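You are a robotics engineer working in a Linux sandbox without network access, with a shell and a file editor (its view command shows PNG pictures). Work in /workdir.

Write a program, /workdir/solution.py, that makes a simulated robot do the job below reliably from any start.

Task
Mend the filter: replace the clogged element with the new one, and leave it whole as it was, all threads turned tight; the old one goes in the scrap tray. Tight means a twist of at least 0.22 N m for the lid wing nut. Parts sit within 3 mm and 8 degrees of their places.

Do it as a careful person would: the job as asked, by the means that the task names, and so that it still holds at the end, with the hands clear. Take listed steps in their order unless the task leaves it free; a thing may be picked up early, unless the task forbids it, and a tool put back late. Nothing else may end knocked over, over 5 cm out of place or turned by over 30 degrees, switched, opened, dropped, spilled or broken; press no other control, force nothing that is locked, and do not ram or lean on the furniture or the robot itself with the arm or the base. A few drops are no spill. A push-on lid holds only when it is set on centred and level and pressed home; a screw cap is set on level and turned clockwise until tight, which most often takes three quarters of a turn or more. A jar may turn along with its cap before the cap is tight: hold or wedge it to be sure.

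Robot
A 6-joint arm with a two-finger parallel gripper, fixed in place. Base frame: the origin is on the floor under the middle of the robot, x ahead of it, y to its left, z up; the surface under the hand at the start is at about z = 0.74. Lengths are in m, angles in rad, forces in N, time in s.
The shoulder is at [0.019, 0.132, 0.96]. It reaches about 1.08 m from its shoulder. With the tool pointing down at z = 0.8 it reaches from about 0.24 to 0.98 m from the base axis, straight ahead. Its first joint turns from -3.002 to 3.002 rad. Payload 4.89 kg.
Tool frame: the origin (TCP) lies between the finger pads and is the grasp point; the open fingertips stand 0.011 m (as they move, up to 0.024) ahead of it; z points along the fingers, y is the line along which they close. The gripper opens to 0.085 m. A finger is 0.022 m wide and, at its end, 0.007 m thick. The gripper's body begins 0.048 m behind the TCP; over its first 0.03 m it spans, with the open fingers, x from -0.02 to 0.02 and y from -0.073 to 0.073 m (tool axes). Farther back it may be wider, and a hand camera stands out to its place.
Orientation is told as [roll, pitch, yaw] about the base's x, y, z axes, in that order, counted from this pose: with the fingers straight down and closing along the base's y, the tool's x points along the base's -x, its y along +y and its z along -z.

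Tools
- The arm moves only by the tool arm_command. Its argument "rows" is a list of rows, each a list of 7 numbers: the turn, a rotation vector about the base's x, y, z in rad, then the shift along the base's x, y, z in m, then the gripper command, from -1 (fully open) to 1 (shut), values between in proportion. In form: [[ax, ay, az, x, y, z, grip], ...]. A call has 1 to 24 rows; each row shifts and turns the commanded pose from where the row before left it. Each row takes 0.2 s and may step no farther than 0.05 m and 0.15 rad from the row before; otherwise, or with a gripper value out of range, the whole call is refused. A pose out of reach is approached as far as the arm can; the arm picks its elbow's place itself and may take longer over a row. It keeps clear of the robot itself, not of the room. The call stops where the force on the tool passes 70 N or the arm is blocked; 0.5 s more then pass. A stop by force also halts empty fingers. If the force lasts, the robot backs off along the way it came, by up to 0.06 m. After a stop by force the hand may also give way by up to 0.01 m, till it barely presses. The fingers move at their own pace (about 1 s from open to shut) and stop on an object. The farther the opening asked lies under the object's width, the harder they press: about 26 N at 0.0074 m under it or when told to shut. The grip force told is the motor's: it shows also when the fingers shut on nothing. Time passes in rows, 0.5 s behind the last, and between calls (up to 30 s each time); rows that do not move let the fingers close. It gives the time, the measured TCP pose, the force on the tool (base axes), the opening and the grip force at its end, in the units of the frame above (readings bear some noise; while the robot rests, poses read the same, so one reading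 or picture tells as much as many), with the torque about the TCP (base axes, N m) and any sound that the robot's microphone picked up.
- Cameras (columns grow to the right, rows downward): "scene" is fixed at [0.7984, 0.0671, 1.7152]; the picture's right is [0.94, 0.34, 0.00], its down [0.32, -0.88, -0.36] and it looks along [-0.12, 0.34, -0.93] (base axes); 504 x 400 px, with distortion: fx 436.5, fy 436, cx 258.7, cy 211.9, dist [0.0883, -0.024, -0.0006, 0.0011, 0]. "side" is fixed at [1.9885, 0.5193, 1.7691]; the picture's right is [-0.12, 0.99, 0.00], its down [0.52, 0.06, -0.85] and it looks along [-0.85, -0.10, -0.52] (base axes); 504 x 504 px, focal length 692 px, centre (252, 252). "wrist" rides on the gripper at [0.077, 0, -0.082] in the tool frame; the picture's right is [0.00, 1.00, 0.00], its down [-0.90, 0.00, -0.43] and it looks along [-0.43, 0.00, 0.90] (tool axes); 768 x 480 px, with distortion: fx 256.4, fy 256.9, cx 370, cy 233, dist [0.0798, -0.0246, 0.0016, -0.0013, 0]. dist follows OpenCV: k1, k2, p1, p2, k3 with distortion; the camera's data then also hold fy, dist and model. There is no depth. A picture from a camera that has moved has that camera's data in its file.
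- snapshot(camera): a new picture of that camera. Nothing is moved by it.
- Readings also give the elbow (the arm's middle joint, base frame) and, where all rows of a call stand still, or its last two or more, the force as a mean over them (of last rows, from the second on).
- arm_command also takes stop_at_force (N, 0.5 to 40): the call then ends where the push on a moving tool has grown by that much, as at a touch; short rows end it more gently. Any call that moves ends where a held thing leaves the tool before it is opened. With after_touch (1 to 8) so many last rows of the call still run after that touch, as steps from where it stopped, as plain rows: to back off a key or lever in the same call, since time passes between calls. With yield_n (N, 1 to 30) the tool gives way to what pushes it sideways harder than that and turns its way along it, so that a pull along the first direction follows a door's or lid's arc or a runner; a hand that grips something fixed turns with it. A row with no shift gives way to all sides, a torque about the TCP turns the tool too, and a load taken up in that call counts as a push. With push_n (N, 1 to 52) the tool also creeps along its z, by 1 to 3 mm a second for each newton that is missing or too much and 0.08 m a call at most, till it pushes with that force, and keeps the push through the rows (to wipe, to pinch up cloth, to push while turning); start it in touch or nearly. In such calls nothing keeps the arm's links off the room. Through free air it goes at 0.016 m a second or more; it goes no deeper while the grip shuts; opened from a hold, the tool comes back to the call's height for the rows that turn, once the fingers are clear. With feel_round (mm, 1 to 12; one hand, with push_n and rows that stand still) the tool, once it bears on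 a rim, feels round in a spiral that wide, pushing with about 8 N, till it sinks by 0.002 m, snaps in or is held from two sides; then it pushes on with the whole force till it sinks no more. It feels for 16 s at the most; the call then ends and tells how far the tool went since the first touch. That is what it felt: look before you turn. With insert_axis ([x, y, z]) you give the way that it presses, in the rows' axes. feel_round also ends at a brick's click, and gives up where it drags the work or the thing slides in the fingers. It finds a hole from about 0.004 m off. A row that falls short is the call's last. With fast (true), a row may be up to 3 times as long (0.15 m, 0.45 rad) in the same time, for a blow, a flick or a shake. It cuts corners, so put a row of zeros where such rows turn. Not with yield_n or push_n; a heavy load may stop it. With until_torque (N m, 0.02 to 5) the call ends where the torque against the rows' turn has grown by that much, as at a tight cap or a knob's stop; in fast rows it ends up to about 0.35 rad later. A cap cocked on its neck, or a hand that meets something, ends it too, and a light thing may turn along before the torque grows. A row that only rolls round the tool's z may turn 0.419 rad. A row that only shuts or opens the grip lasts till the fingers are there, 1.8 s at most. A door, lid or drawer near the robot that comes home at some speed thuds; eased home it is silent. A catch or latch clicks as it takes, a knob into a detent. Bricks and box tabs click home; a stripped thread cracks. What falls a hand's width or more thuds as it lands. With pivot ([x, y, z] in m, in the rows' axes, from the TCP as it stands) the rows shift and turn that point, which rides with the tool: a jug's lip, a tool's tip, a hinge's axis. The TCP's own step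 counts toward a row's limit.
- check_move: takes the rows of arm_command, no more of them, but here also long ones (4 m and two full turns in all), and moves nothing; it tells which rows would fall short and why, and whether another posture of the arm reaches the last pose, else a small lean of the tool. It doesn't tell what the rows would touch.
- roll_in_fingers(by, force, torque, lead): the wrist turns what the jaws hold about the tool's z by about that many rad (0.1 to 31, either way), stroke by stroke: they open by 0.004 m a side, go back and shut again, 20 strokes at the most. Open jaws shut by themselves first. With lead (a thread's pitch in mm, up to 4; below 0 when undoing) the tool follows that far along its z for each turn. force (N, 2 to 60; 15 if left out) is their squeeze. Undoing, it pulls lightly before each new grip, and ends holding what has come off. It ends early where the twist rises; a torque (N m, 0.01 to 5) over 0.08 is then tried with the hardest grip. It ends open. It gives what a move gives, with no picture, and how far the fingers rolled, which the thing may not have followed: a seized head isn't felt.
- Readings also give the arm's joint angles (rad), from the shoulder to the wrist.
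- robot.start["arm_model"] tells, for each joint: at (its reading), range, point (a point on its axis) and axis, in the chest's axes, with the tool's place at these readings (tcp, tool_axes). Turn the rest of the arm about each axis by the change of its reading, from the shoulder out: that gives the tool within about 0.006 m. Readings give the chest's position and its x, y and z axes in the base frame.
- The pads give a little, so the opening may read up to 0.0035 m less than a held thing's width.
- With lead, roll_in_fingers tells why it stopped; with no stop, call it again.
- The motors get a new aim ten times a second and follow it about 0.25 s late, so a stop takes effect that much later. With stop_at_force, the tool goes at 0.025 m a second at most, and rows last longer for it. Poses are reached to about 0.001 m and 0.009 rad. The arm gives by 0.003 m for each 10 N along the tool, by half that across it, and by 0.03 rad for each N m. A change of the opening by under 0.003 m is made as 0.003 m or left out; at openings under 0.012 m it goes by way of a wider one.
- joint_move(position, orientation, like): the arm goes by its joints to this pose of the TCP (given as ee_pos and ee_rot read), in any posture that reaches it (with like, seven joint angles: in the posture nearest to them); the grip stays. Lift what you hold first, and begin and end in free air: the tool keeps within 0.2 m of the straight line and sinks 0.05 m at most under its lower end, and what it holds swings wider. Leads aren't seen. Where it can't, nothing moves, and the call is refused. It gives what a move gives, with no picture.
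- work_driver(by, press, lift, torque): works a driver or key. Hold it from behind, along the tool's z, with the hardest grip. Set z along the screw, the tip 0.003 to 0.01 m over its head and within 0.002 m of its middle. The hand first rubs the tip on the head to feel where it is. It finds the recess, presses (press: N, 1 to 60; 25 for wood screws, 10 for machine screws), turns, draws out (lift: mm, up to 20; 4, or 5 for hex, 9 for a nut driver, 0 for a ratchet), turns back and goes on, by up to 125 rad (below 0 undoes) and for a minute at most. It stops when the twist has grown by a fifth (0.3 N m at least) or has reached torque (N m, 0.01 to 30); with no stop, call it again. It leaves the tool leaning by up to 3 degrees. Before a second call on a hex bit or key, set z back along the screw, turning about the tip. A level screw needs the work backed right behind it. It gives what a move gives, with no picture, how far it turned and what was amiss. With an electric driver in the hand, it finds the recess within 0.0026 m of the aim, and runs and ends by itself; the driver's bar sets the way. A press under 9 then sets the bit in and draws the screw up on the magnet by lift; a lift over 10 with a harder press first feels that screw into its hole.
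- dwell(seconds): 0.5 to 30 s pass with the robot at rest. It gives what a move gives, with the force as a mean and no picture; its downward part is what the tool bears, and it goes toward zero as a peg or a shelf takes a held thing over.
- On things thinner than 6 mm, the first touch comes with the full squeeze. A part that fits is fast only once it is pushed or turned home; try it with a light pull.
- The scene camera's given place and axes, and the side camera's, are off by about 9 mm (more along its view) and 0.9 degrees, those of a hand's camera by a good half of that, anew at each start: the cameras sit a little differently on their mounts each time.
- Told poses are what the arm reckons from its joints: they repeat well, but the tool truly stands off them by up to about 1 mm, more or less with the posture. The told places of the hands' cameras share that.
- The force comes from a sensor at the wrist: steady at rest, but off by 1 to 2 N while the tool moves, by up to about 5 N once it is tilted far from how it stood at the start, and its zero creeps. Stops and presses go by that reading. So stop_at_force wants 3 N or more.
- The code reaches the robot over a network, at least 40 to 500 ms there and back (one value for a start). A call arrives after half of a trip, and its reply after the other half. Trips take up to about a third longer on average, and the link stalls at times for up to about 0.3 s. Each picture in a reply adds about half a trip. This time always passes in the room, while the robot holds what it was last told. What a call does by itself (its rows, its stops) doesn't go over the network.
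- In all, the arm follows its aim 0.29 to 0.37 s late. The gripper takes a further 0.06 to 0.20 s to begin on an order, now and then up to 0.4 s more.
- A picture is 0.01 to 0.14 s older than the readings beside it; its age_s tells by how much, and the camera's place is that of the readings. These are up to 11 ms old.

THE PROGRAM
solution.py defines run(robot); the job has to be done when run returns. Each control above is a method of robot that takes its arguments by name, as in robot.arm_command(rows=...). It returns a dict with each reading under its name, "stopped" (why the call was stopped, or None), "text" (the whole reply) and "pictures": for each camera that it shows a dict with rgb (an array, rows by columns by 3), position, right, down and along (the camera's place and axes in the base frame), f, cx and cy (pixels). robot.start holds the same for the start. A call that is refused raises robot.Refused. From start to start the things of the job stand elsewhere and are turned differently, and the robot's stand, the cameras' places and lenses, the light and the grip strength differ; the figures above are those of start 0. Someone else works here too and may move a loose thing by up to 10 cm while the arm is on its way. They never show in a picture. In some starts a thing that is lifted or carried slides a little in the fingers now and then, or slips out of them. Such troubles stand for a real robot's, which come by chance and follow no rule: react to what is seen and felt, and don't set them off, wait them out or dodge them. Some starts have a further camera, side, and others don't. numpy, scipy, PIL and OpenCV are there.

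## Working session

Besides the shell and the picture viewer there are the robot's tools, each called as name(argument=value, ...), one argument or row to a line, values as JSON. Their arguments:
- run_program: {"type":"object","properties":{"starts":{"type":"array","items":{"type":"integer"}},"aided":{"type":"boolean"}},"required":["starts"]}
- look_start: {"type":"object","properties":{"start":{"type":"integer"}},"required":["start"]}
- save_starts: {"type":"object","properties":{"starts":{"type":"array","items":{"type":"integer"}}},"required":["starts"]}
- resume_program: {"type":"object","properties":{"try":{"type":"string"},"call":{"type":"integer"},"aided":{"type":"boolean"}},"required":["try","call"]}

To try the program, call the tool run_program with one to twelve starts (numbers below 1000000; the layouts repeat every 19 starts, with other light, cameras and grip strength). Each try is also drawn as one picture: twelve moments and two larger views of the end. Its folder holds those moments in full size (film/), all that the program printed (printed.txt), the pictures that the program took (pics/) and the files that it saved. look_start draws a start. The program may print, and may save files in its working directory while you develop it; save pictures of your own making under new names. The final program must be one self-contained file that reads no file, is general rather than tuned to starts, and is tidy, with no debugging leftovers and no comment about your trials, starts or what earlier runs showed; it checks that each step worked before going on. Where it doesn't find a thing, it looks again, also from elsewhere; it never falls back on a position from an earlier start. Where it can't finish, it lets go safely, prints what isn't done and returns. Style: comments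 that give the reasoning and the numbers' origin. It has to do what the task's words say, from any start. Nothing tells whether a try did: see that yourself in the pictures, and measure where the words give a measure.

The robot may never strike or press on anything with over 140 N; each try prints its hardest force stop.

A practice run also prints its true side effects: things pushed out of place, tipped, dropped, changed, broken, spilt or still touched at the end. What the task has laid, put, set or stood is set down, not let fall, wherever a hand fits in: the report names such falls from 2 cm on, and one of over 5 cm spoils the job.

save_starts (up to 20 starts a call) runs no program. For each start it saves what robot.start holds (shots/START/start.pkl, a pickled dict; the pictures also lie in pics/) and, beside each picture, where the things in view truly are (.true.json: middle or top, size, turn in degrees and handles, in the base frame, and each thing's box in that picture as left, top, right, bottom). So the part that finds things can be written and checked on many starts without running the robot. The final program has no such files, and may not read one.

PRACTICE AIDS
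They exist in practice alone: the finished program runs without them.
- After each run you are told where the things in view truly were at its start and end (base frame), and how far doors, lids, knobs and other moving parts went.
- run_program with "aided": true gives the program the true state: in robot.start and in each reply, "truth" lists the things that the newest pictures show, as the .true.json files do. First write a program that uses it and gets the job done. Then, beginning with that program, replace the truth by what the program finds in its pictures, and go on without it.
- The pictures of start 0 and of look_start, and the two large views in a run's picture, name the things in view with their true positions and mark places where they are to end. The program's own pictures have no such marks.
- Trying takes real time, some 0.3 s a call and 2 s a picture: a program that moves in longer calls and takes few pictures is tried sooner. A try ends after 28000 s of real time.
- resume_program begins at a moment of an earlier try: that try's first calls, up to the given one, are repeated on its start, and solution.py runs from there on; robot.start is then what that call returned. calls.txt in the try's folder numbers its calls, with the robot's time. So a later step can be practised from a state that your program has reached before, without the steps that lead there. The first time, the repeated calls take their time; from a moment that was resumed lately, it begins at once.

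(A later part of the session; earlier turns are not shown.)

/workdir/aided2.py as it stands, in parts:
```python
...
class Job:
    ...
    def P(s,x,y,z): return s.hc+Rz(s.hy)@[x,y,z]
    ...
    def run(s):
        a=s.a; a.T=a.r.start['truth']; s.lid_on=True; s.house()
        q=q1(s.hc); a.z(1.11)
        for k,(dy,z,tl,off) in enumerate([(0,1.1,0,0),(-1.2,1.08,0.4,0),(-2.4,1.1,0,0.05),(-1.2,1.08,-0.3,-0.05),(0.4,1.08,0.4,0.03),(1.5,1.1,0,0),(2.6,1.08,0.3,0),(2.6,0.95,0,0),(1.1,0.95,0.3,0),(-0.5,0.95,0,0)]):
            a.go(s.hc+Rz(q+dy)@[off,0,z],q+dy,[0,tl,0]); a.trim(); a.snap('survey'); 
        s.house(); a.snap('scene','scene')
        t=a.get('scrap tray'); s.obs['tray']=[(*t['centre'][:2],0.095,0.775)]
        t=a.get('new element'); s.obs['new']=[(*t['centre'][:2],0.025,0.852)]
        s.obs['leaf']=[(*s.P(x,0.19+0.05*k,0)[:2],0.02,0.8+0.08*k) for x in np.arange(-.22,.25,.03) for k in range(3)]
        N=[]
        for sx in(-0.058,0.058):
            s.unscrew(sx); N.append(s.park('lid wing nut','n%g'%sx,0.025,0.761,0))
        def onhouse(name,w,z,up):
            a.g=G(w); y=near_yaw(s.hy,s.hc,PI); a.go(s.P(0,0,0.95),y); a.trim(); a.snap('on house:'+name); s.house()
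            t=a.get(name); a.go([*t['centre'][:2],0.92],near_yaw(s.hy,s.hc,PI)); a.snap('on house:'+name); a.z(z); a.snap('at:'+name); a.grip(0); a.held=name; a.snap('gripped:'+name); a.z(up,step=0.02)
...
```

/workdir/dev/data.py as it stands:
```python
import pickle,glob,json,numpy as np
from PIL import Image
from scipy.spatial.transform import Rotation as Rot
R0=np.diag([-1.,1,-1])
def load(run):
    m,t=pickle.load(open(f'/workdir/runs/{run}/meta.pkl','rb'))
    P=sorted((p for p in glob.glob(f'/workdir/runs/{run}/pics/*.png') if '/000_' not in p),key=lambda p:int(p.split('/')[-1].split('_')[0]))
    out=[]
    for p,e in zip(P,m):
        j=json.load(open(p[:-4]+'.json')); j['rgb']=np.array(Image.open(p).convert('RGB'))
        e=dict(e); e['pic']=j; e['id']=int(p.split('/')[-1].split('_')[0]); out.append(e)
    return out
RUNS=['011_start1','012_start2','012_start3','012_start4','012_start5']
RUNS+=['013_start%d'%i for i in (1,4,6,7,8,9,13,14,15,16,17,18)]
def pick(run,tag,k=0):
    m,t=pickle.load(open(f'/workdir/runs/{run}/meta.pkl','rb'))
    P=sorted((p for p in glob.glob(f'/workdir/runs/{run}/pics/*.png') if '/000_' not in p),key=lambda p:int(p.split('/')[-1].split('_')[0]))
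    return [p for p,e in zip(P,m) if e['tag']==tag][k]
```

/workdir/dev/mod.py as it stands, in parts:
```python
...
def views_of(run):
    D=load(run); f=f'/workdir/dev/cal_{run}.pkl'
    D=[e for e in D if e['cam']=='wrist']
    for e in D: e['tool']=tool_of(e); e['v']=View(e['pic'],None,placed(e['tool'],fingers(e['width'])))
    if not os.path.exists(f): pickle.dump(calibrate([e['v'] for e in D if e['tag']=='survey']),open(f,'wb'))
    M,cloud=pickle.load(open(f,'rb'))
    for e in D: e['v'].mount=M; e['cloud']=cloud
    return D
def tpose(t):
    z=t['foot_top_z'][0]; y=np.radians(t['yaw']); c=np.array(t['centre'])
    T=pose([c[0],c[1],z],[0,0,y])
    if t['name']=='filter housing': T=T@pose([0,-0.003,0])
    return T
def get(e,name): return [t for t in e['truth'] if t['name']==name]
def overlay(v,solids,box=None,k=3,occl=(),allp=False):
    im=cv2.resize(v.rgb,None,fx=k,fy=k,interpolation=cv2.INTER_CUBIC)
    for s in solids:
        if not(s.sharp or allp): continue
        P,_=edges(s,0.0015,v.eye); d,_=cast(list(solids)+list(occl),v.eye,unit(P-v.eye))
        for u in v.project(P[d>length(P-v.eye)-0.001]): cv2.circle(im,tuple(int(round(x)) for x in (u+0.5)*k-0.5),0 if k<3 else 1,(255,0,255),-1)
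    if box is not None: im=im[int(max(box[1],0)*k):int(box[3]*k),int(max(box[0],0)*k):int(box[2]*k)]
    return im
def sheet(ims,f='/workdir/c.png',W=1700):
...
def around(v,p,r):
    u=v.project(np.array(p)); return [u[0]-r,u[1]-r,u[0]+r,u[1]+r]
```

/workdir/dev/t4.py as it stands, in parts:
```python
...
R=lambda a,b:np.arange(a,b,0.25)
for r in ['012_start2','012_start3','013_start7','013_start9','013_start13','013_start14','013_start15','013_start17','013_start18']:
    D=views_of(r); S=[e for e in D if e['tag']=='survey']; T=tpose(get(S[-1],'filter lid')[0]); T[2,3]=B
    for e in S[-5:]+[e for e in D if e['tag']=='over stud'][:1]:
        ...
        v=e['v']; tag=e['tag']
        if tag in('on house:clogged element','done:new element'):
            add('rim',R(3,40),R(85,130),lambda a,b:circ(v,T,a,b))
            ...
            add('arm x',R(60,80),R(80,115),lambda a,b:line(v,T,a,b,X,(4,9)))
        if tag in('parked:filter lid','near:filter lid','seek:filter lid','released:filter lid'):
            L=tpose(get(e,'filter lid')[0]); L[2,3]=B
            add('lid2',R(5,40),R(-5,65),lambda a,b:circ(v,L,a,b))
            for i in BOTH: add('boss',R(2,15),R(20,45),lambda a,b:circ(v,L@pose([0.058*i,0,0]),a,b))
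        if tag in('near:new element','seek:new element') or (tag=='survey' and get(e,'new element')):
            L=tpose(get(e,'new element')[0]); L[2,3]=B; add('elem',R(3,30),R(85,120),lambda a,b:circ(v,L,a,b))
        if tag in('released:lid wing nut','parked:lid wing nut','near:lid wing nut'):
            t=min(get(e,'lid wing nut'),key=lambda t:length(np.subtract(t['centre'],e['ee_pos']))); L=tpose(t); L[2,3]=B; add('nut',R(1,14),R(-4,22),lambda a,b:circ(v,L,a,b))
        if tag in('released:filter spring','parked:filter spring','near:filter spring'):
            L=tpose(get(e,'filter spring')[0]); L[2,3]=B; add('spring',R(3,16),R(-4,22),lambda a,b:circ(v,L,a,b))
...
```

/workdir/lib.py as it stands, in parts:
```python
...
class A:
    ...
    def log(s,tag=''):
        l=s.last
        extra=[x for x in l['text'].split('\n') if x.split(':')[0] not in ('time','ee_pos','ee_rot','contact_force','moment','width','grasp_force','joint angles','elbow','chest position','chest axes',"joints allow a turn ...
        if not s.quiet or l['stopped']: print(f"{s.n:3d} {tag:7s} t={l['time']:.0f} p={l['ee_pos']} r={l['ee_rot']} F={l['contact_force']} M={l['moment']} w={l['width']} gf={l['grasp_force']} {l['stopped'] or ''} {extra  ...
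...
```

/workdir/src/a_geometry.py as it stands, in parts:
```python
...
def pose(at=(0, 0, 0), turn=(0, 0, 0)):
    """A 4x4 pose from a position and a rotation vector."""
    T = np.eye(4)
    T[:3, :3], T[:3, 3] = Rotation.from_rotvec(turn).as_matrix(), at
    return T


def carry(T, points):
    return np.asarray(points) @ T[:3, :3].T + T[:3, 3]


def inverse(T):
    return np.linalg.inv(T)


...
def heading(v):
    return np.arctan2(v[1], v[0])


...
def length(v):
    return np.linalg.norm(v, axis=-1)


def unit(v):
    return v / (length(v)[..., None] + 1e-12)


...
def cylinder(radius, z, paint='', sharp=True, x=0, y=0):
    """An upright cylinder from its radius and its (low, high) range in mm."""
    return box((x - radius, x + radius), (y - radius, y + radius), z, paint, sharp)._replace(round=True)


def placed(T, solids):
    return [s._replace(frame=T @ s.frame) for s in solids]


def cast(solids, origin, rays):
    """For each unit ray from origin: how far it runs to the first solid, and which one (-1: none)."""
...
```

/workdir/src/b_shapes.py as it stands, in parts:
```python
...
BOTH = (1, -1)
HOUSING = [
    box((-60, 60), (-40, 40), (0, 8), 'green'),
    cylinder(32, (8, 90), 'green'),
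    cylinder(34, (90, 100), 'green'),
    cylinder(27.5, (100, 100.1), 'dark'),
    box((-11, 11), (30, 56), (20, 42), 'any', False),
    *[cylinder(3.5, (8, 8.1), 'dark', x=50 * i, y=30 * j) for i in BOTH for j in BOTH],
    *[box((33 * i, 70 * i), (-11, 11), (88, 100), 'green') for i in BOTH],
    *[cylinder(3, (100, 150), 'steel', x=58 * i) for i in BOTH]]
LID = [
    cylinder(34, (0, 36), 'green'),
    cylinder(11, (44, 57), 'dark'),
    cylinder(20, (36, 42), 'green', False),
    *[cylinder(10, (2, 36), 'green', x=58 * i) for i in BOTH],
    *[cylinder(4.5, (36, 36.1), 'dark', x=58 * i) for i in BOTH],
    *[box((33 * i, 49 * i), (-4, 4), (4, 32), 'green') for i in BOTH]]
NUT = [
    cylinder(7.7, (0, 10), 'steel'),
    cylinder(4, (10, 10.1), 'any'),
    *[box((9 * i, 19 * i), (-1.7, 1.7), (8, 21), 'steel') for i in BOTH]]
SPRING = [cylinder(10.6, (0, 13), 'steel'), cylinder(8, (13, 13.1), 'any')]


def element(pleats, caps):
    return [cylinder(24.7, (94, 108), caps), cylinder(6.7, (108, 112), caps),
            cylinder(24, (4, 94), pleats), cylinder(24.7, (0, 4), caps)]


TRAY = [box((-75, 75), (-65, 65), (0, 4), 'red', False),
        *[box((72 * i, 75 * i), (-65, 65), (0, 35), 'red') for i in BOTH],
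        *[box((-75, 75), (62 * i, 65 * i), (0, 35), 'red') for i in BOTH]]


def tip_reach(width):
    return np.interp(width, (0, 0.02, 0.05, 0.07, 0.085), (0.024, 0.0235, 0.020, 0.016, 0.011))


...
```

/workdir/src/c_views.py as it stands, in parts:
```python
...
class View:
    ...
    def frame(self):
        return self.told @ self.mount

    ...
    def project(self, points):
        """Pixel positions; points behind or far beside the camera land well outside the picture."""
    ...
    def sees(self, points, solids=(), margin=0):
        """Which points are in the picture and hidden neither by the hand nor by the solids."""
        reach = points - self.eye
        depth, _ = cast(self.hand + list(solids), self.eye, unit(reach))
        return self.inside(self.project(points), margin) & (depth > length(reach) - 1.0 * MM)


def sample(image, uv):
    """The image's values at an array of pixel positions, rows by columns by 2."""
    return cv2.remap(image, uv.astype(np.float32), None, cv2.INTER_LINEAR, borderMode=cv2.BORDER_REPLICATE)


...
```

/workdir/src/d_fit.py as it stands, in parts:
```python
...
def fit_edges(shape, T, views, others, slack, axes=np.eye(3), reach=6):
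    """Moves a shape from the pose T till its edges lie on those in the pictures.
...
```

View /workdir/c.png

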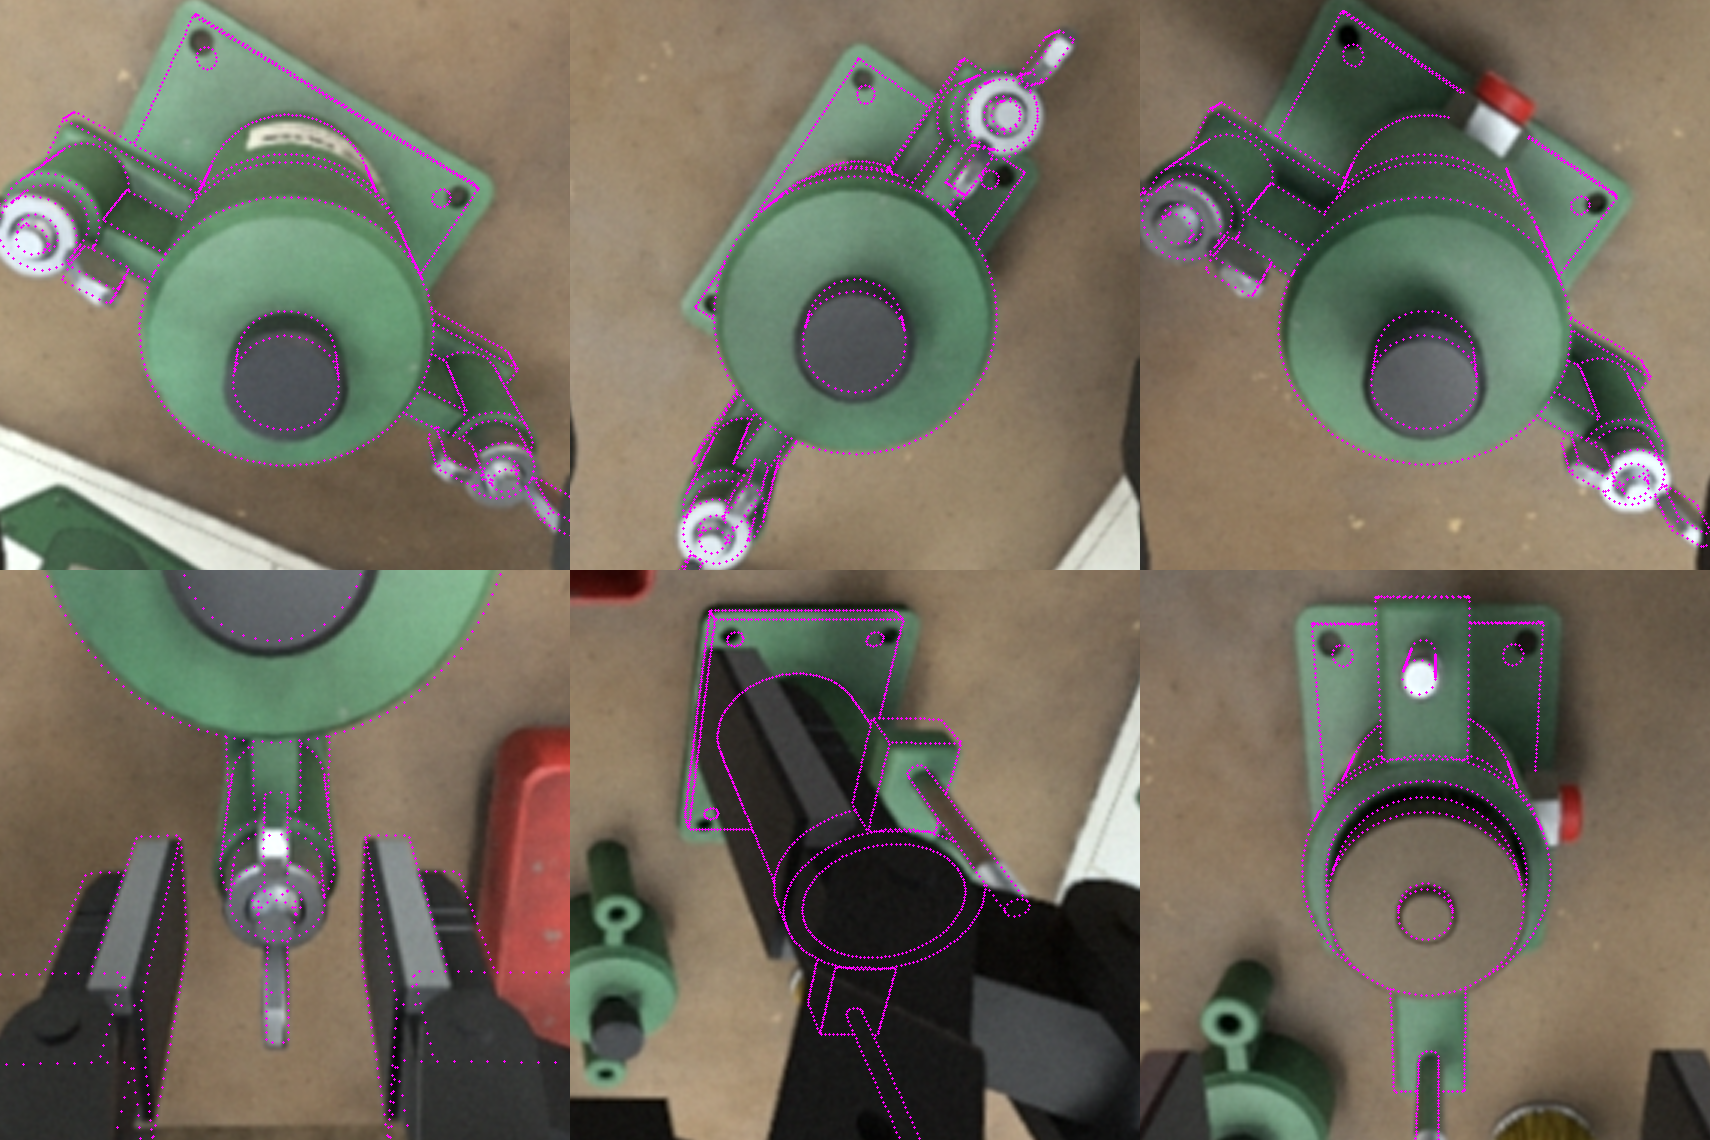

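```bash
cd /workdir/dev; sed -i "s/add('lid2',R(5,40),R(-5,65)/add('lid2',R(8,38),R(20,65)/" t4.py; python3 t4.py
```

```text
lid [(13.25, 154.5, 0.54), (31.0, 137.75, 0.51), (34.0, 131.75, 0.48), (37.5, 148.0, 0.19)]
plate x [(65.5, 8.75, 0.42), (57.75, 7.75, 0.28), (51.0, 5.25, 0.24), (51.0, 24.75, 0.24), (74.75, 19.25, 0.2)]
plate y [(45.75, 8.75, 0.44), (38.0, 15.5, 0.24), (30.0, 9.25, 0.24), (37.75, 10.25, 0.24)]
elem [(24.75, 106.75, 0.65), (8.0, 108.75, 0.44), (5.5, 110.5, 0.41), (3.0, 98.25, 0.39)]
nut [(4.5, 9.5, 0.82), (8.0, 9.25, 0.74), (6.5, 5.75, 0.65), (1.0, 17.0, 0.59), (1.0, 2.0, 0.57)]
lid2 [(13.0, 55.5, 0.46), (11.25, 57.5, 0.44), (34.0, 32.5, 0.43), (31.0, 37.0, 0.42), (13.25, 46.0, 0.32)]
boss [(4.5, 34.5, 0.63), (10.5, 34.75, 0.52)]
spring [(9.25, 13.0, 0.67), (7.0, 7.25, 0.65), (9.75, 0.75, 0.62), (3.0, 20.75, 0.48), (3.0, -4.0, 0.47)]
rim [(24.5, 119.5, 0.61), (5.75, 123.0, 0.53), (7.5, 119.5, 0.52), (3.0, 107.0, 0.47), (29.75, 110.25, 0.46)]
stud [(3.0, 150.0, 0.69), (2.75, 145.25, 0.55), (4.5, 136.25, 0.49), (1.0, 131.0, 0.47), (3.75, 128.0, 0.43)]
arm y [(10.75, 98.75, 0.51), (5.0, 114.75, 0.33), (16.75, 114.75, 0.19), (19.75, 83.5, 0.17)]
arm x [(69.0, 98.5, 0.53), (65.25, 103.0, 0.36), (68.25, 87.5, 0.34), (60.0, 109.25, 0.34), (78.0, 88.0, 0.34)]
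```

```bash
cd /workdir; python3 - <<'E'
s=open('src/b_shapes.py').read()
a=s.index('HOUSING = ['); b=s.index('def tip_reach')
s=s[:a]+'''HOUSING = [
    box((-65, 65), (-45, 45), (0, 10), 'green'),
    cylinder(31.5, (10, 90), 'green'),
    cylinder(34, (90, 100), 'green'),
    cylinder(27.5, (100, 100.1), 'any'),
    box((-12, 12), (30, 53), (28, 52), 'any', False),
    *[cylinder(3.7, (10, 10.1), 'any', x=55 * i, y=35 * j) for i in BOTH for j in BOTH],
    *[box((32 * i, 69 * i), (-11, 11), (88, 100), 'green') for i in BOTH],
    *[cylinder(3, (100, 150.5), 'any', x=58 * i) for i in BOTH]]
LID = [
    cylinder(34, (0, 33), 'green'),
    cylinder(31, (33, 38.3), 'green'),
    cylinder(20, (38, 43), 'green', False),
    cylinder(13.1, (46, 56), 'any'),
    *[cylinder(10.5, (2, 36), 'green', x=58 * i) for i in BOTH],
    *[cylinder(4.5, (36, 36.1), 'any', x=58 * i) for i in BOTH],
    *[box((33 * i, 49 * i), (-4, 4), (4, 32), 'green') for i in BOTH]]
NUT = [
    cylinder(8, (0, 10.2), 'steel'),
    cylinder(4.4, (10.2, 10.3), 'any'),
    *[box((7 * i, 15 * i), (-1.8, 1.8), (3, 14), 'steel', False) for i in BOTH],
    *[box((13 * i, 19.5 * i), (-1.8, 1.8), (12, 21), 'steel') for i in BOTH]]
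SPRING = [cylinder(10.6, (0, 13), 'steel'), cylinder(8, (13, 13.1), 'any')]


def element(pleats, caps):
    return [cylinder(24.7, (94, 108), caps), cylinder(6.5, (108, 111.5), caps),
            cylinder(24, (4, 94), pleats), cylinder(24.7, (0, 4), caps)]


TRAY = [box((-75, 75), (-65, 65), (0, 4), 'red', False),
        *[box((72 * i, 75 * i), (-65, 65), (0, 35), 'red') for i in BOTH],
        *[box((-75, 75), (62 * i, 65 * i), (0, 35), 'red') for i in BOTH]]


'''+s[b:]
open('src/b_shapes.py','w').write(s)
E
cd dev; cat > t5.py <<'E'
from mod import *
FLAT=[.005,.005,.0002,1e-4,1e-4,0.1]
ims=[]
def show(e,name,sh,r,k,fit=True,T=None):
    if T is None:
        t=min(get(e,name),key=lambda t:length(np.subtract(t['centre'],e['ee_pos']))); T=tpose(t)
    if fit: T2,sc=fit_edges(sh,T,[e['v']],[],FLAT); print(e['tag'],(T2-T)[:3,3]*1000,round(sc,2))
    else: T2=T
    c=np.mean([s.frame[:3,3] for s in placed(T2,sh)],0)
    ims.append(overlay(e['v'],placed(T2,sh),around(e['v'],c,r),k))
D=views_of('013_start15'); f=lambda tag,k=0:[e for e in D if e['tag']==tag][k]
show(f('near:lid wing nut',1),'lid wing nut',NUT,42,5); show(f('near:lid wing nut',0),'lid wing nut',NUT,30,7)
show(f('near:filter spring',1),'filter spring',SPRING,42,5); show(f('near:filter spring',0),'filter spring',SPRING,30,7)
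show(f('near:filter lid',0),'filter lid',LID,105,2); show(f('near:new element',1),'new element',element('',''),105,2)
show(f('survey',7),'scrap tray',TRAY,105,2); show(f('on house:clogged element',0),'filter housing',HOUSING,105,2)
D=views_of('012_start4'); e=f('lost'); print([t for t in get(e,'lid wing nut')]); ims.append(overlay(e['v'],[],around(e['v'],[0.812,0.244,0.748],25),8))
D=views_of('013_start15'); e=f('near:filter lid',1); show(e,'lid wing nut',NUT,35,6,False)
for e in D:
    for t in get(e,'lid wing nut'):
        p=np.array(t['centre']); d=p-e['v'].eye
        if p[2]<0.76 and length(d)<0.2 and abs(d[2])/length(d)<0.75 and e['v'].sees(p[None],margin=30)[0] and len(ims)<12: ims.append(overlay(e['v'],placed(tpose(t),NUT),around(e['v'],p,35),6))
sheet(ims)
E
python3 t5.py
```

```text
near:lid wing nut [0.18 0.05 0.02] 0.59
near:lid wing nut [ 0.1  -0.11  0.  ] 0.67
near:filter spring [ 2.    1.58 -0.01] 0.4
near:filter spring [ 0.8   1.22 -0.  ] 0.57
near:filter lid [-0.22 -0.15 -0.14] 0.56
near:new element [-0.84 -0.05  0.01] 0.49
survey [0.26 0.14 0.  ] 0.43
on house:clogged element [-0.12 -0.48  0.01] 0.46
[{'name': 'lid wing nut', 'centre': [0.539, 0.327, 0.75], 'size': [0.04, 0.017, 0.021], 'yaw': -139.0, 'tilt': 0, 'foot_top_z': [0.74, 0.761]}, {'name': 'lid wing nut', 'centre': [0.812, 0.244, 0.748], 'size': [0.04, 0.017, 0.021], 'yaw': 154.0, 'tilt': 90, 'foot_top_z': [0.734, 0.762]}]
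```

View /workdir/c.png

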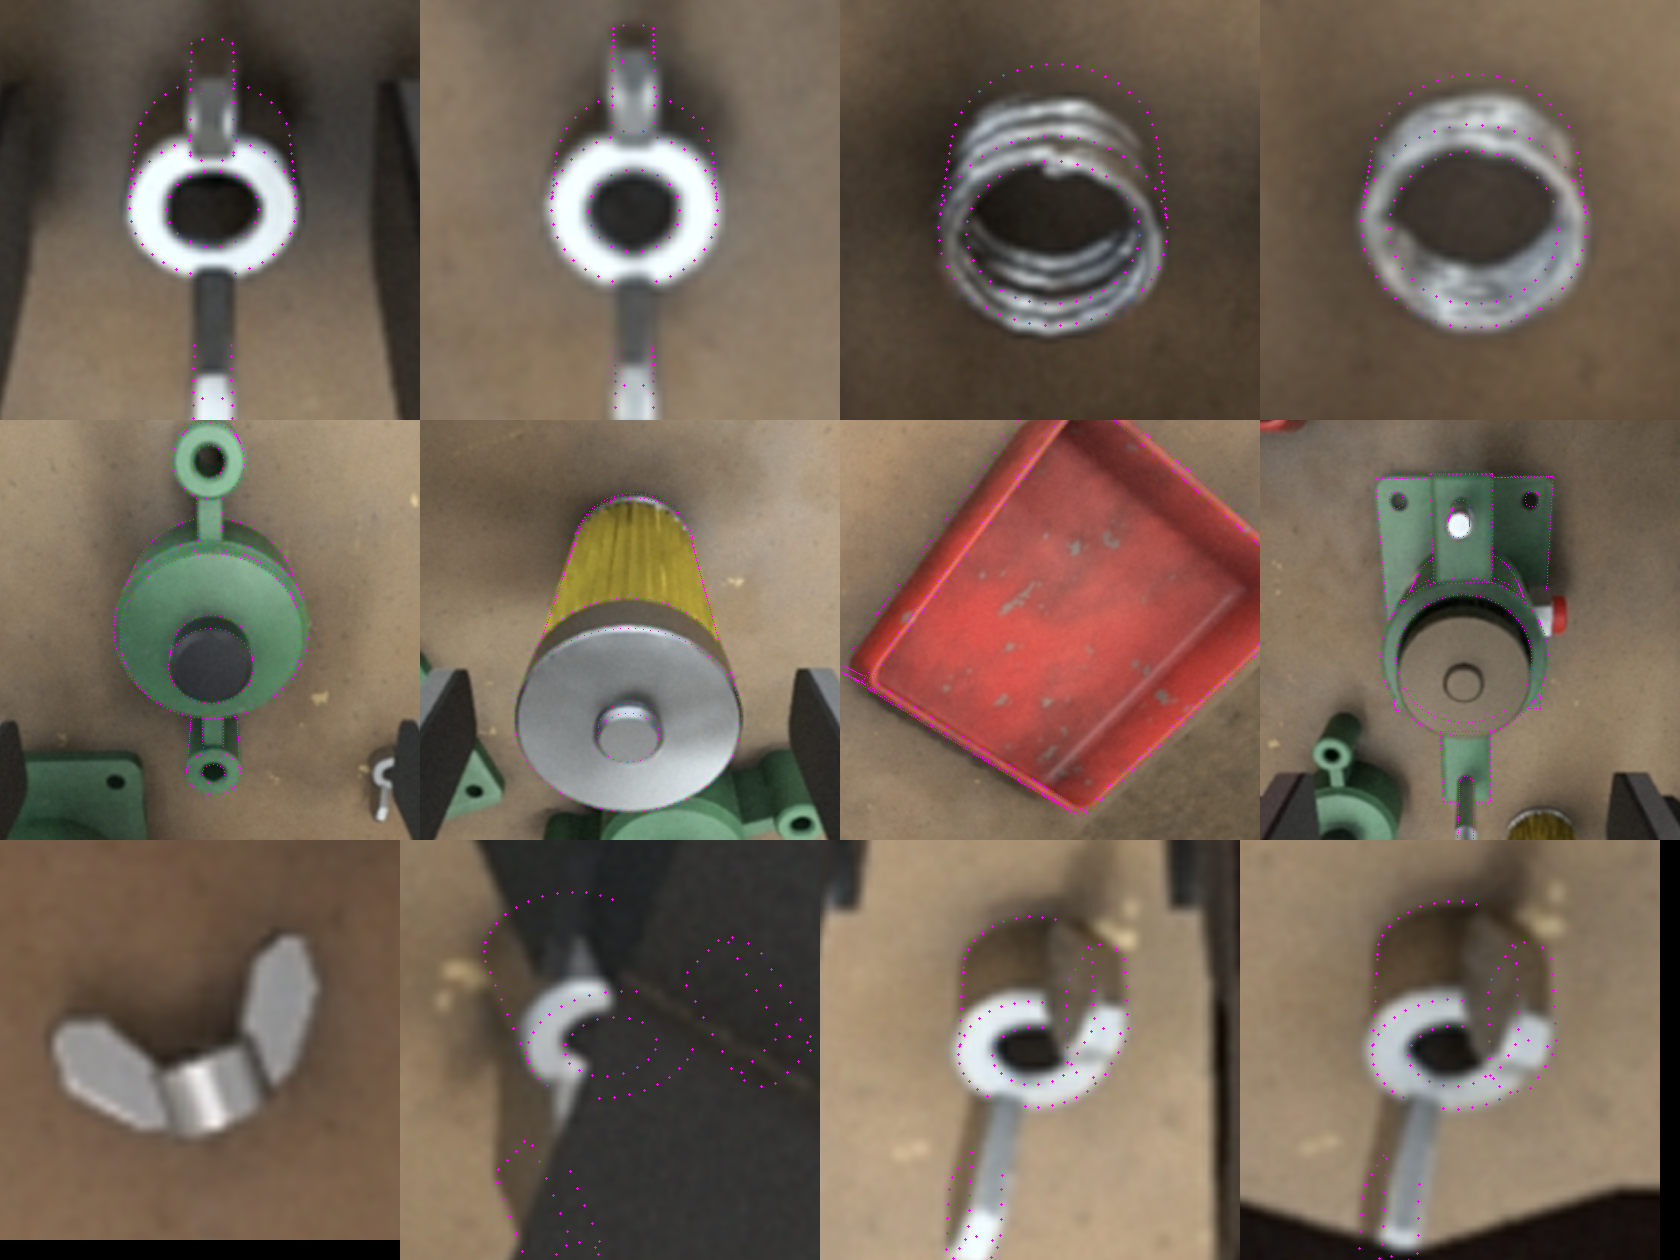

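```bash
cd /workdir/dev; cat > t6.py <<'E'
from mod import *
def lc(rgb):
    l=np.log(cv2.GaussianBlur(rgb.astype(np.float32),(0,0),1.0)+6); return np.stack([l[...,0]-l[...,1],l[...,2]-l[...,1],l.mean(-1)],-1)
uv=np.stack(np.meshgrid(np.arange(0,768,2),np.arange(0,480,2)),-1).reshape(-1,2)
cols={'bench':(150,100,60),'floor':(255,0,255),'green':(0,200,0),'red':(255,0,0),'yellow':(255,255,0),'steel':(120,200,255),'dark':(255,255,255),'oldcap':(255,140,0)}
im=np.zeros((600,1600,3),np.uint8); N={}
for r in RUNS:
    D=views_of(r); acc={}
    for e in D:
        if e['tag'] not in('survey','parked:clogged element','seek:new element','seek:filter spring','seek:lid wing nut','parked:lid wing nut'): continue
        if e['tag']=='survey' and e['ee_pos'][2]<1.0: continue
        v=e['v']; sol=list(v.hand)
        for t in e['truth']:
            sh={'filter housing':HOUSING,'filter lid':LID,'lid wing nut':NUT,'filter spring':SPRING,'scrap tray':TRAY,'new element':element('yellow','cap'),'clogged element':element('dark','oldcap')}.get(t['name'])
            if sh and t['tilt']<5: sol+=placed(tpose(t),sh)
        rays=v.rays(uv); d,i=cast(sol,v.eye,rays); L=lc(v.rgb)[uv[:,1],uv[:,0]]
        paints=np.array([s.paint for s in sol]+['none'])[i]
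        H=tpose(get(D[8],'filter lid')[0]); P=carry(inverse(H),v.eye+rays*((0.74-v.eye[2])/np.minimum(rays[:,2],-1e-3))[:,None])
        paints=np.where((paints=='none')&(abs(P[:,0])<0.23)&(P[:,1]>-0.2)&(P[:,1]<0.08),'bench',paints)
        paints=np.where((paints=='none')&(abs(P[:,0])<0.23)&(P[:,1]<-0.3)&(P[:,1]>-0.45),'floor',paints)
        for k in cols:
            m=(paints==k).reshape(240,384); m=ndimage.binary_erosion(m) if k!='steel' else m
            acc.setdefault(k,[]).append(L[m.ravel()])
    b=np.median(np.vstack(acc['bench']),0); out=f'{r[4:]:8s} bench {b} sd {np.percentile(np.vstack(acc["bench"])-b,[5,95],axis=0).T.ravel()}'
    for k in cols:
        x=np.vstack(acc[k])-b
        if len(x)<20: continue
        x=x[np.random.randint(len(x),size=500)]; N.setdefault(k,[]).append(x)
        for p in x:
            im[int(np.clip(300-p[1]*250,0,599)),int(np.clip(350+p[0]*250,0,799))]=cols[k]; im[int(np.clip(300-p[2]*150,0,599)),int(np.clip(1150+p[0]*250,800,1599))]=cols[k]
    print(out)
for k,x in N.items(): print(k,np.percentile(np.vstack(x),[5,25,50,75,95],axis=0).T.round(2).tolist())
sheet([im])
E
python3 t6.py
```

```text
start1   bench [ 0.18 -0.21  4.78] sd [-0.05  0.05 -0.06  0.06 -0.35  0.33]
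start2   bench [ 0.17 -0.23  4.79] sd [-0.03  0.05 -0.05  0.05 -0.38  0.2 ]
start3   bench [ 0.18 -0.14  4.69] sd [-0.02  0.04 -0.04  0.05 -0.38  0.21]
start4   bench [ 0.19 -0.22  4.73] sd [-0.03  0.03 -0.04  0.05 -0.35  0.24]
start5   bench [ 0.2  -0.27  4.8 ] sd [-0.04  0.03 -0.04  0.05 -0.55  0.26]
start1   bench [ 0.18 -0.21  4.63] sd [-0.07  0.06 -0.09  0.06 -0.4   0.49]
start4   bench [ 0.2  -0.22  4.6 ] sd [-0.03  0.03 -0.03  0.05 -0.37  0.25]
start6   bench [ 0.17 -0.19  4.54] sd [-0.03  0.06 -0.05  0.04 -0.49  0.26]
start7   bench [ 0.18 -0.28  4.81] sd [-0.03  0.04 -0.04  0.05 -0.47  0.19]
start8   bench [ 0.17 -0.26  4.81] sd [-0.03  0.04 -0.04  0.05 -0.52  0.25]
start9   bench [ 0.2  -0.26  4.72] sd [-0.03  0.04 -0.04  0.05 -0.49  0.25]
start13  bench [ 0.16 -0.2   4.52] sd [-0.04  0.04 -0.05  0.05 -0.4   0.21]
start14  bench [ 0.25 -0.28  4.64] sd [-0.03  0.03 -0.03  0.04 -0.42  0.2 ]
start15  bench [ 0.13 -0.19  4.8 ] sd [-0.03  0.04 -0.04  0.05 -0.39  0.23]
start16  bench [ 0.2  -0.21  4.76] sd [-0.03  0.03 -0.04  0.05 -0.42  0.24]
start17  bench [ 0.18 -0.16  4.79] sd [-0.03  0.03 -0.04  0.05 -0.45  0.25]
start18  bench [ 0.2  -0.22  4.51] sd [-0.03  0.04 -0.04  0.05 -0.46  0.19]
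bench [[-0.03, -0.01, -0.0, 0.01, 0.04], [-0.04, -0.02, 0.0, 0.02, 0.05], [-0.42, -0.15, 0.0, 0.12, 0.24]]
floor [[-0.12, -0.08, -0.05, -0.02, 0.0], [-0.07, -0.03, -0.01, 0.03, 0.1], [-0.55, -0.29, -0.05, 0.13, 0.36]]
green [[-0.51, -0.46, -0.42, -0.38, -0.12], [-0.16, -0.08, -0.03, 0.01, 0.07], [-0.84, -0.48, -0.19, 0.0, 0.21]]
red [[0.25, 0.47, 0.56, 0.65, 0.82], [-0.0, 0.08, 0.11, 0.13, 0.17], [-1.1, -0.64, -0.33, -0.17, 0.04]]
yellow [[-0.04, -0.0, 0.02, 0.05, 0.08], [-0.97, -0.84, -0.76, -0.67, -0.39], [-1.04, -0.77, -0.6, -0.43, -0.15]]
steel [[-0.24, -0.19, -0.16, -0.11, 0.01], [0.01, 0.11, 0.17, 0.2, 0.24], [-0.61, -0.19, 0.15, 0.41, 0.7]]
dark [[0.04, 0.12, 0.22, 0.38, 0.52], [-0.14, -0.08, -0.05, -0.01, 0.03], [-1.82, -1.53, -1.38, -1.2, -0.71]]
oldcap [[-0.09, -0.04, -0.03, -0.01, 0.22], [-0.08, 0.01, 0.04, 0.05, 0.08], [-1.13, -0.4, -0.18, -0.06, 0.53]]
```

View /workdir/c.png

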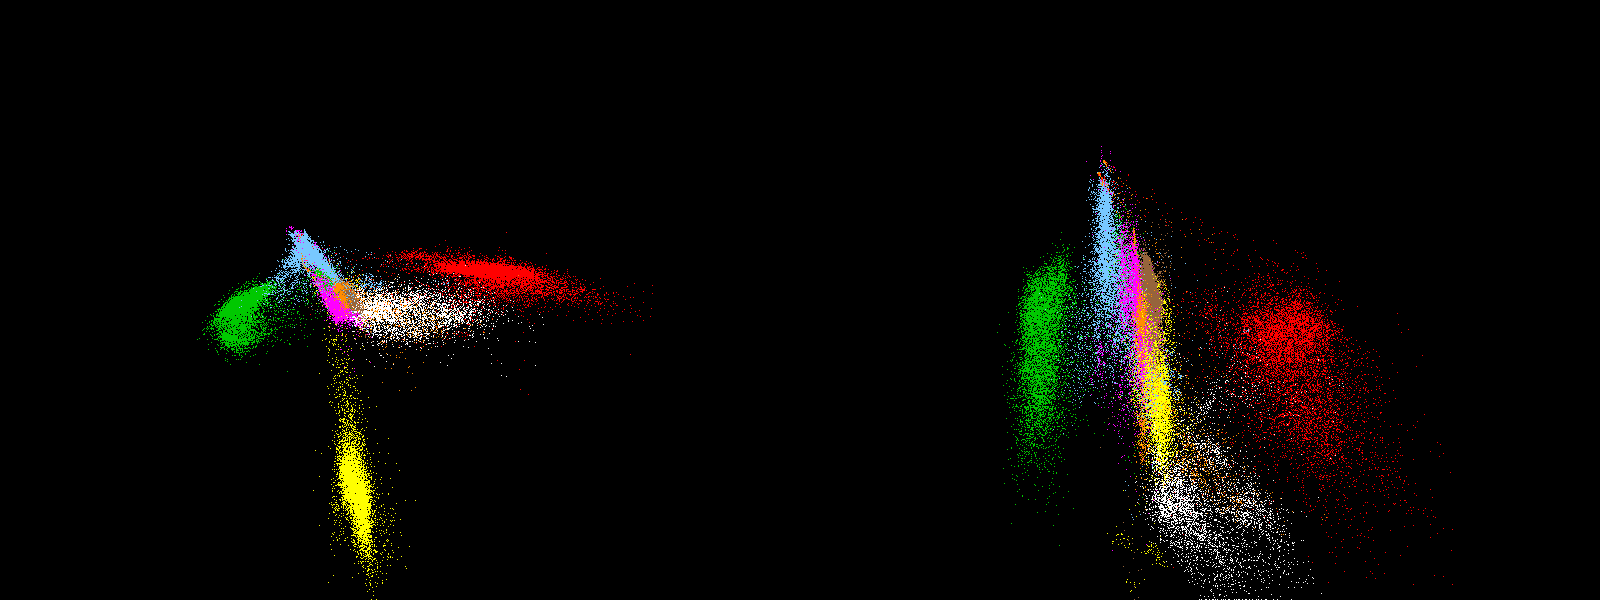

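```bash
cd /workdir; cat > src/e_paint.py <<'E'


def ramp(x, low, high):
    return np.clip((x - low) / (high - low), 0, 1)


def paint_maps(view):
    """How much each pixel looks like each paint, from 0 to 1.

    Colours are log ratios counted from the brown of bench and floor, which takes out the light's
    colour and strength. From there green lies at a = -0.4, red at a = +0.55, yellow at b = -0.75,
    bare steel at a = -0.17, b = +0.17, and the clogged pleats at a quarter of the brightness.
    """
    if not hasattr(view, 'paints'):
        r, g, b = np.moveaxis(np.log(cv2.GaussianBlur(view.rgb.astype(np.float32), (0, 0), 0.8) + 6), -1, 0)
        a, b, light = r - g, b - g, (r + g + b) / 3
        brown = (abs(a - 0.2) < 0.15) & (abs(b + 0.25) < 0.2) & (light > np.median(light) - 0.5)
        a, b, light = (x - np.median(x[brown] if brown.any() else x) for x in (a, b, light))
        green = ramp(-a, 0.15, 0.28) * ramp(-a - b, 0.12, 0.25)
        view.paints = {
            'green': green,
            'red': ramp(a + b, 0.25, 0.45) * ramp(light, -1.5, -1.1),
            'yellow': ramp(-b, 0.25, 0.45) * (1 - green),
            'steel': ramp(b - a, 0.10, 0.25) * ramp(b, 0.04, 0.12) * (1 - green),
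            'dark': ramp(-light, 0.7, 1.05) * (1 - green),
            'glare': ramp(view.rgb.min(-1).astype(np.float32), 225, 245)}
    return view.paints


def plane_grid(centre, radius, cell, z):
    steps = np.arange(-radius, radius + cell / 2, cell)
    x, y = np.meshgrid(centre[0] + steps, centre[1] + steps)
    return np.stack([x, y, np.full_like(x, z)], -1)


def seen_cells(view, grid, solids=()):
    return view.sees(grid.reshape(-1, 3), solids, margin=4).reshape(grid.shape[:2])


class Bench:
    """Where the bench top is bare, as a map.

    The floor beside it has the same colour, so colour only tells where nothing stands. That a cell
    is on the bench at all is told by its grain looking the same from two places.
    """
    CELL, RADIUS = 2.5 * MM, 0.5

    def __init__(self, views, centre, z):
        self.z, self.grid = z, plane_grid(centre, self.RADIUS, self.CELL, z)
        grains, plains = [], []
        for view in views:
            uv, seen = view.project(self.grid), seen_cells(view, self.grid)
            plain = seen & (sample(sum(paint_maps(view).values()), uv) < 0.5)
            light = sample(np.log(cv2.GaussianBlur(view.rgb.mean(-1, dtype=np.float32), (0, 0), 0.7) + 6), uv)
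            grain = ndimage.gaussian_filter(light, 0.7) - ndimage.gaussian_filter(light, 3)
            # Clipped, so that one strong edge can't outvote the grain.
            grains.append(np.clip(grain, -0.02, 0.02) * ndimage.binary_erosion(plain, iterations=2))
            plains.append(plain)
        total, power = sum(grains), sum(g * g for g in grains)
        pairs = sum(abs(g) for g in grains) ** 2 - power
        self.alike = ndimage.gaussian_filter(total ** 2 - power, 4) / (ndimage.gaussian_filter(pairs, 4) + 1e-5)
        self.plain = np.any(plains, 0)
E
cd dev; cat > t7.py <<'E'
from mod import *
import time
ims=[]
for r in ['013_start6','013_start16','013_start18','013_start9','013_start1']:
    D=views_of(r); S=[e for e in D if e['tag']=='survey']; T=tpose(get(S[-1],'filter lid')[0])
    t=time.time(); b=Bench([e['v'] for e in S],T[:3,3],0.741); print(time.time()-t)
    o=np.median([np.where(seen_cells(e['v'],b.grid)[...,None],sample(e['v'].rgb,e['v'].project(b.grid)),0) for e in S[:1]],0).astype(np.uint8)
    a=cv2.applyColorMap(np.uint8(np.clip(b.alike,0,1)*255),cv2.COLORMAP_VIRIDIS)[...,::-1].copy(); a[~b.plain]=(255,0,0)
    ims.append(cv2.resize(np.vstack([o[::-1],a[::-1]]),None,fx=0.84,fy=0.84))
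sheet(ims)
E
python3 t7.py
```

```text
0.7177624702453613
0.6758928298950195
0.6427657604217529
0.6789267063140869
0.6736850738525391
```

View /workdir/c.png

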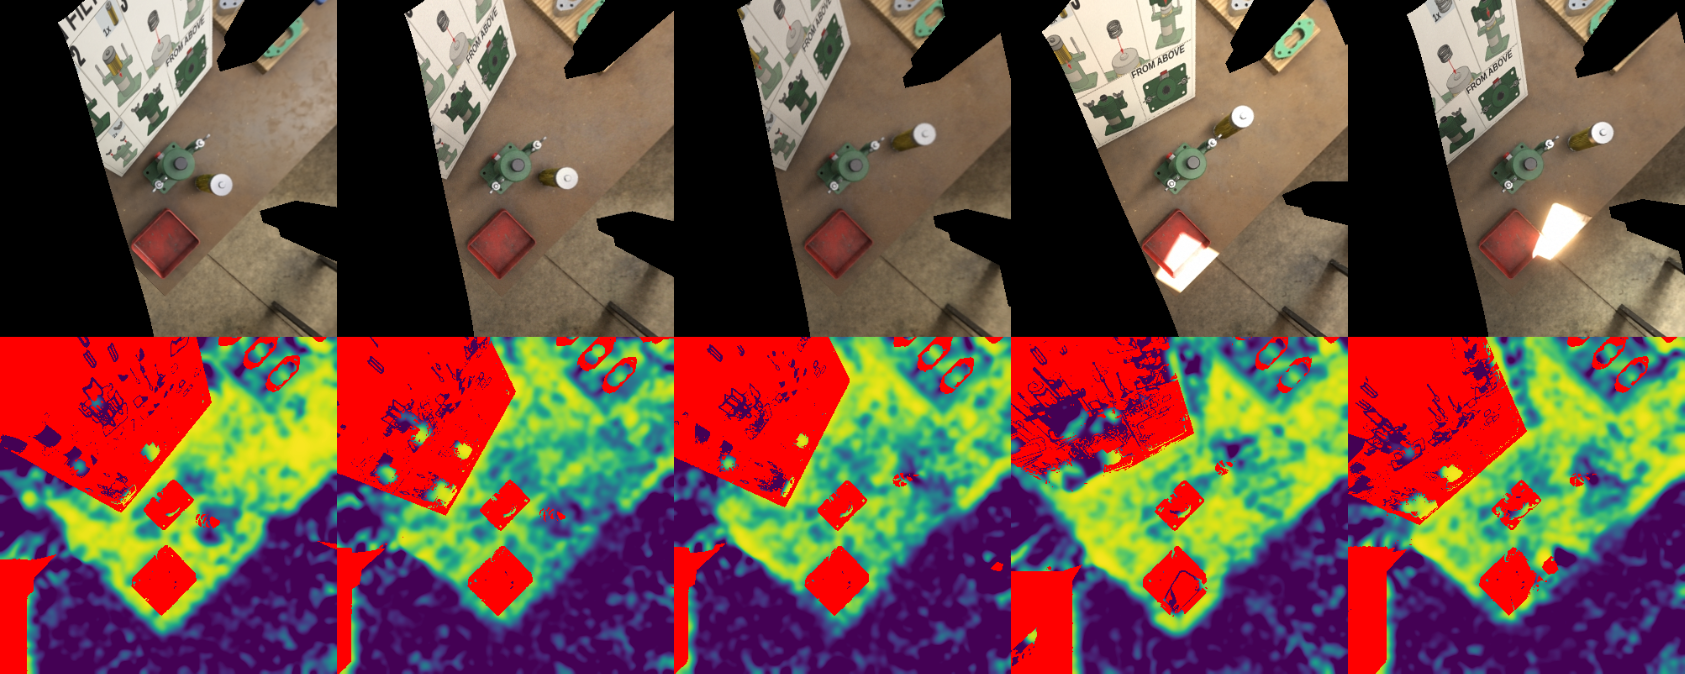

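```bash
cd /workdir; python3 - <<'E'
s=open('src/e_paint.py').read()
a=s.index('class Bench:')
s=s[:a]+'''class Bench:
    """A map of the bench top: how far each place is from the edge, and from things or glare.

    The floor beside the bench has the same colour, so colour only tells where nothing stands. That
    a cell is on the bench at all is told by its grain looking the same from several places.
    """
    CELL, RADIUS = 2.5 * MM, 0.5

    def __init__(self, views, centre, z):
        self.z, self.grid = z, plane_grid(centre, self.RADIUS, self.CELL, z)
        grains, plain, glare = [], False, 0
        for view in views:
            uv, seen = view.project(self.grid), seen_cells(view, self.grid)
            brown = seen & (sample(sum(paint_maps(view).values()), uv) < 0.5)
            light = sample(np.log(cv2.GaussianBlur(view.rgb.mean(-1, dtype=np.float32), (0, 0), 0.7) + 6), uv)
            grain = ndimage.gaussian_filter(light, 0.7) - ndimage.gaussian_filter(light, 3)
            # Clipped, so that one strong edge can't outvote the grain.
            grains.append(np.clip(grain, -0.02, 0.02) * ndimage.binary_erosion(brown, iterations=2))
            plain, glare = plain | brown, glare + seen * sample(paint_maps(view)['glare'], uv)
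        power = sum(g * g for g in grains)
        alike, most = (ndimage.gaussian_filter(x ** 2 - power, 6) for x in (sum(grains), sum(map(abs, grains))))
        alike /= most + 1e-5
        patches, _ = ndimage.label(ndimage.binary_opening(plain & (alike > 0.35), iterations=5))
        largest = patches == np.bincount(patches[patches > 0], minlength=2).argmax()
        top = np.zeros(plain.shape, np.uint8)
        if largest.any():
            cv2.fillConvexPoly(top, cv2.convexHull(np.argwhere(largest)[:, ::-1].astype(np.int32)), 1)
        # The smoothing lets the bench seem up to 15 mm larger than it is.
        self.inland = ndimage.distance_transform_edt(np.pad(top, 1))[1:-1, 1:-1] * self.CELL - 15 * MM
        taken = ndimage.binary_opening(~plain | (alike < 0.15) | (glare > 0.3 * len(views)))
        self.room = ndimage.distance_transform_edt(~taken) * self.CELL

    def at(self, layer, points):
        cells = (np.asarray(points)[..., 1::-1] - self.grid[0, 0, 1::-1]) / self.CELL
        return ndimage.map_coordinates(layer, cells.reshape(-1, 2).T, order=1).reshape(cells.shape[:-1])


def find_leaflet(cloud, centre, z):
    """The leaflet, which leans on its stand behind the filter, as solids; none if there isn't one.

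    Its print gives most of the cloud's points above the bench, all in one steep plane. The sheet is
    A3 (420 by 297 mm); where its ends weren't seen, it is taken to reach as far as it could.
    """
    points = cloud[(cloud[:, 2] > z + 0.02) & (length(cloud - centre) < 0.65)]
    on = np.zeros(len(points), bool)
    for trio in np.random.default_rng(0).integers(max(len(points), 1), size=(400 * (len(points) > 30), 3)):
        a, b, c = points[trio]
        normal = unit(np.cross(b - a, c - a))
        near = abs((points - a) @ normal) < 3 * MM
        if 0.1 < abs(normal[2]) < 0.8 and near.sum() > on.sum():
            on = near
    if on.sum() < 30:
        return []
    middle = points[on].mean(0)
    normal = np.linalg.svd(points[on] - middle, full_matrices=False)[2][2]
    normal *= np.sign(normal[2])
    right = unit(np.cross(Z, normal))
    up = np.cross(normal, right)
    sheet = pose(middle - up * (middle[2] - z) / up[2])
    sheet[:3, :3] = np.c_[right, up, normal]
    low, high = np.percentile((points[on] - middle) @ right, (1, 99)) / MM
    span = (min(low - 15, high - 410), max(high + 15, low + 410))
    foot = pose(sheet[:3, 3], heading(right) * Z)
    return (placed(sheet, [box(span, (0, 300), (-12, 0), sharp=False)])
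            + placed(foot, [box(span, (0, 195), (0, 20), sharp=False), box(span, (120, 195), (0, 220), sharp=False)]))
'''
open('src/e_paint.py','w').write(s)
E
cd dev; cat > t8.py <<'E'
from mod import *
ims=[]
for r in RUNS:
    D=views_of(r); S=[e for e in D if e['tag']=='survey']; T=tpose(get(S[-1],'filter lid')[0]); T[2,3]=0.74
    cloud=D[0]['cloud']; L=find_leaflet(cloud,T[:3,3],0.74); t=[x for e in S for x in get(e,'return filter leaflet')][0]
    F=pose([*t['centre'][:2],0.74],[0,0,np.radians(t['yaw'])]); s=L[0]; G=inverse(F)@s.frame
    c=carry(G,[s.half*[i,j,1] for i,j in((-1,-1),(1,-1),(1,1))])*1000
    b=Bench([e['v'] for e in S],T[:3,3],0.741)
    print(r,c.round().astype(int).tolist(),'edge',(b.at(b.inland,carry(T,[[0.1,-0.15,0],[-0.2,0,0]]))*1000).round())
    if len(ims)<10 and r>'013': ims.append(cv2.resize(np.uint8(np.dstack([np.clip(b.inland,0,.1),np.clip(b.room,0,.1)*(b.inland>0),0*b.room+0.05*(b.room==0)])*2550)[::-1],None,fx=.7,fy=.7))
sheet(ims)
E
python3 t8.py
```

```text
011_start1 [[-224, -99, 0], [222, -99, 0], [222, 51, 260]] edge [104. 105.]
012_start2 [[-230, -100, 0], [213, -101, 0], [213, 50, 259]] edge [121.  93.]
012_start3 [[-213, -101, 0], [229, -97, 0], [228, 53, 260]] edge [127.  98.]
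012_start4 [[-220, -100, 0], [228, -101, 0], [228, 49, 260]] edge [125. 138.]
012_start5 [[-223, -101, 0], [230, -99, 0], [229, 51, 260]] edge [132. 109.]
013_start1 [[-220, -100, 0], [229, -101, 0], [229, 50, 260]] edge [112. 108.]
013_start4 [[-220, -101, 0], [215, -101, 0], [215, 50, 259]] edge [120. 149.]
013_start6 [[-236, -98, 0], [214, -99, 0], [214, 51, 260]] edge [120.  95.]
013_start7 [[-218, -102, 0], [234, -98, 0], [233, 53, 259]] edge [129. 153.]
013_start8 [[-225, -102, 0], [227, -98, 0], [226, 53, 259]] edge [125. 144.]
013_start9 [[-224, -101, 0], [234, -101, 0], [234, 47, 261]] edge [125. 110.]
013_start13 [[-220, -102, 0], [231, -98, 0], [230, 52, 260]] edge [123.  99.]
013_start14 [[-225, -98, 0], [213, -99, 0], [213, 51, 260]] edge [114. 105.]
013_start15 [[-227, -99, 0], [215, -100, 0], [216, 49, 260]] edge [123. 107.]
013_start16 [[-233, -98, 0], [213, -100, 0], [213, 50, 260]] edge [110.  99.]
013_start17 [[-218, -99, 0], [222, -98, 0], [221, 53, 259]] edge [128. 141.]
013_start18 [[-231, -100, 0], [214, -101, 0], [214, 49, 260]] edge [113. 110.]
```

```bash
cd /workdir/dev; cat > t9.py <<'E'
from mod import *
ims=[]
for r in ['013_start6','013_start17','013_start7','013_start9','013_start1','012_start4','013_start18','013_start14']:
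    D=views_of(r); S=[e for e in D if e['tag']=='survey']; T=tpose(get(S[-1],'filter lid')[0])
    b=Bench([e['v'] for e in S],T[:3,3],0.741)
    st=np.array([np.where(seen_cells(e['v'],b.grid)[...,None],sample(e['v'].rgb,e['v'].project(b.grid)),np.nan) for e in S[:7]])
    import warnings; warnings.simplefilter('ignore')
    o=np.nan_to_num(np.nanmedian(st,0)).astype(np.uint8)
    m=b.inland>0; o[m^ndimage.binary_erosion(m)]=(255,0,255); m=(b.room>0.03)&(b.inland>0.06); o[m^ndimage.binary_erosion(m)]=(0,255,255)
    ims.append(o[::-1])
sheet(ims)
E
python3 t9.py
```

```text
(no output)
```

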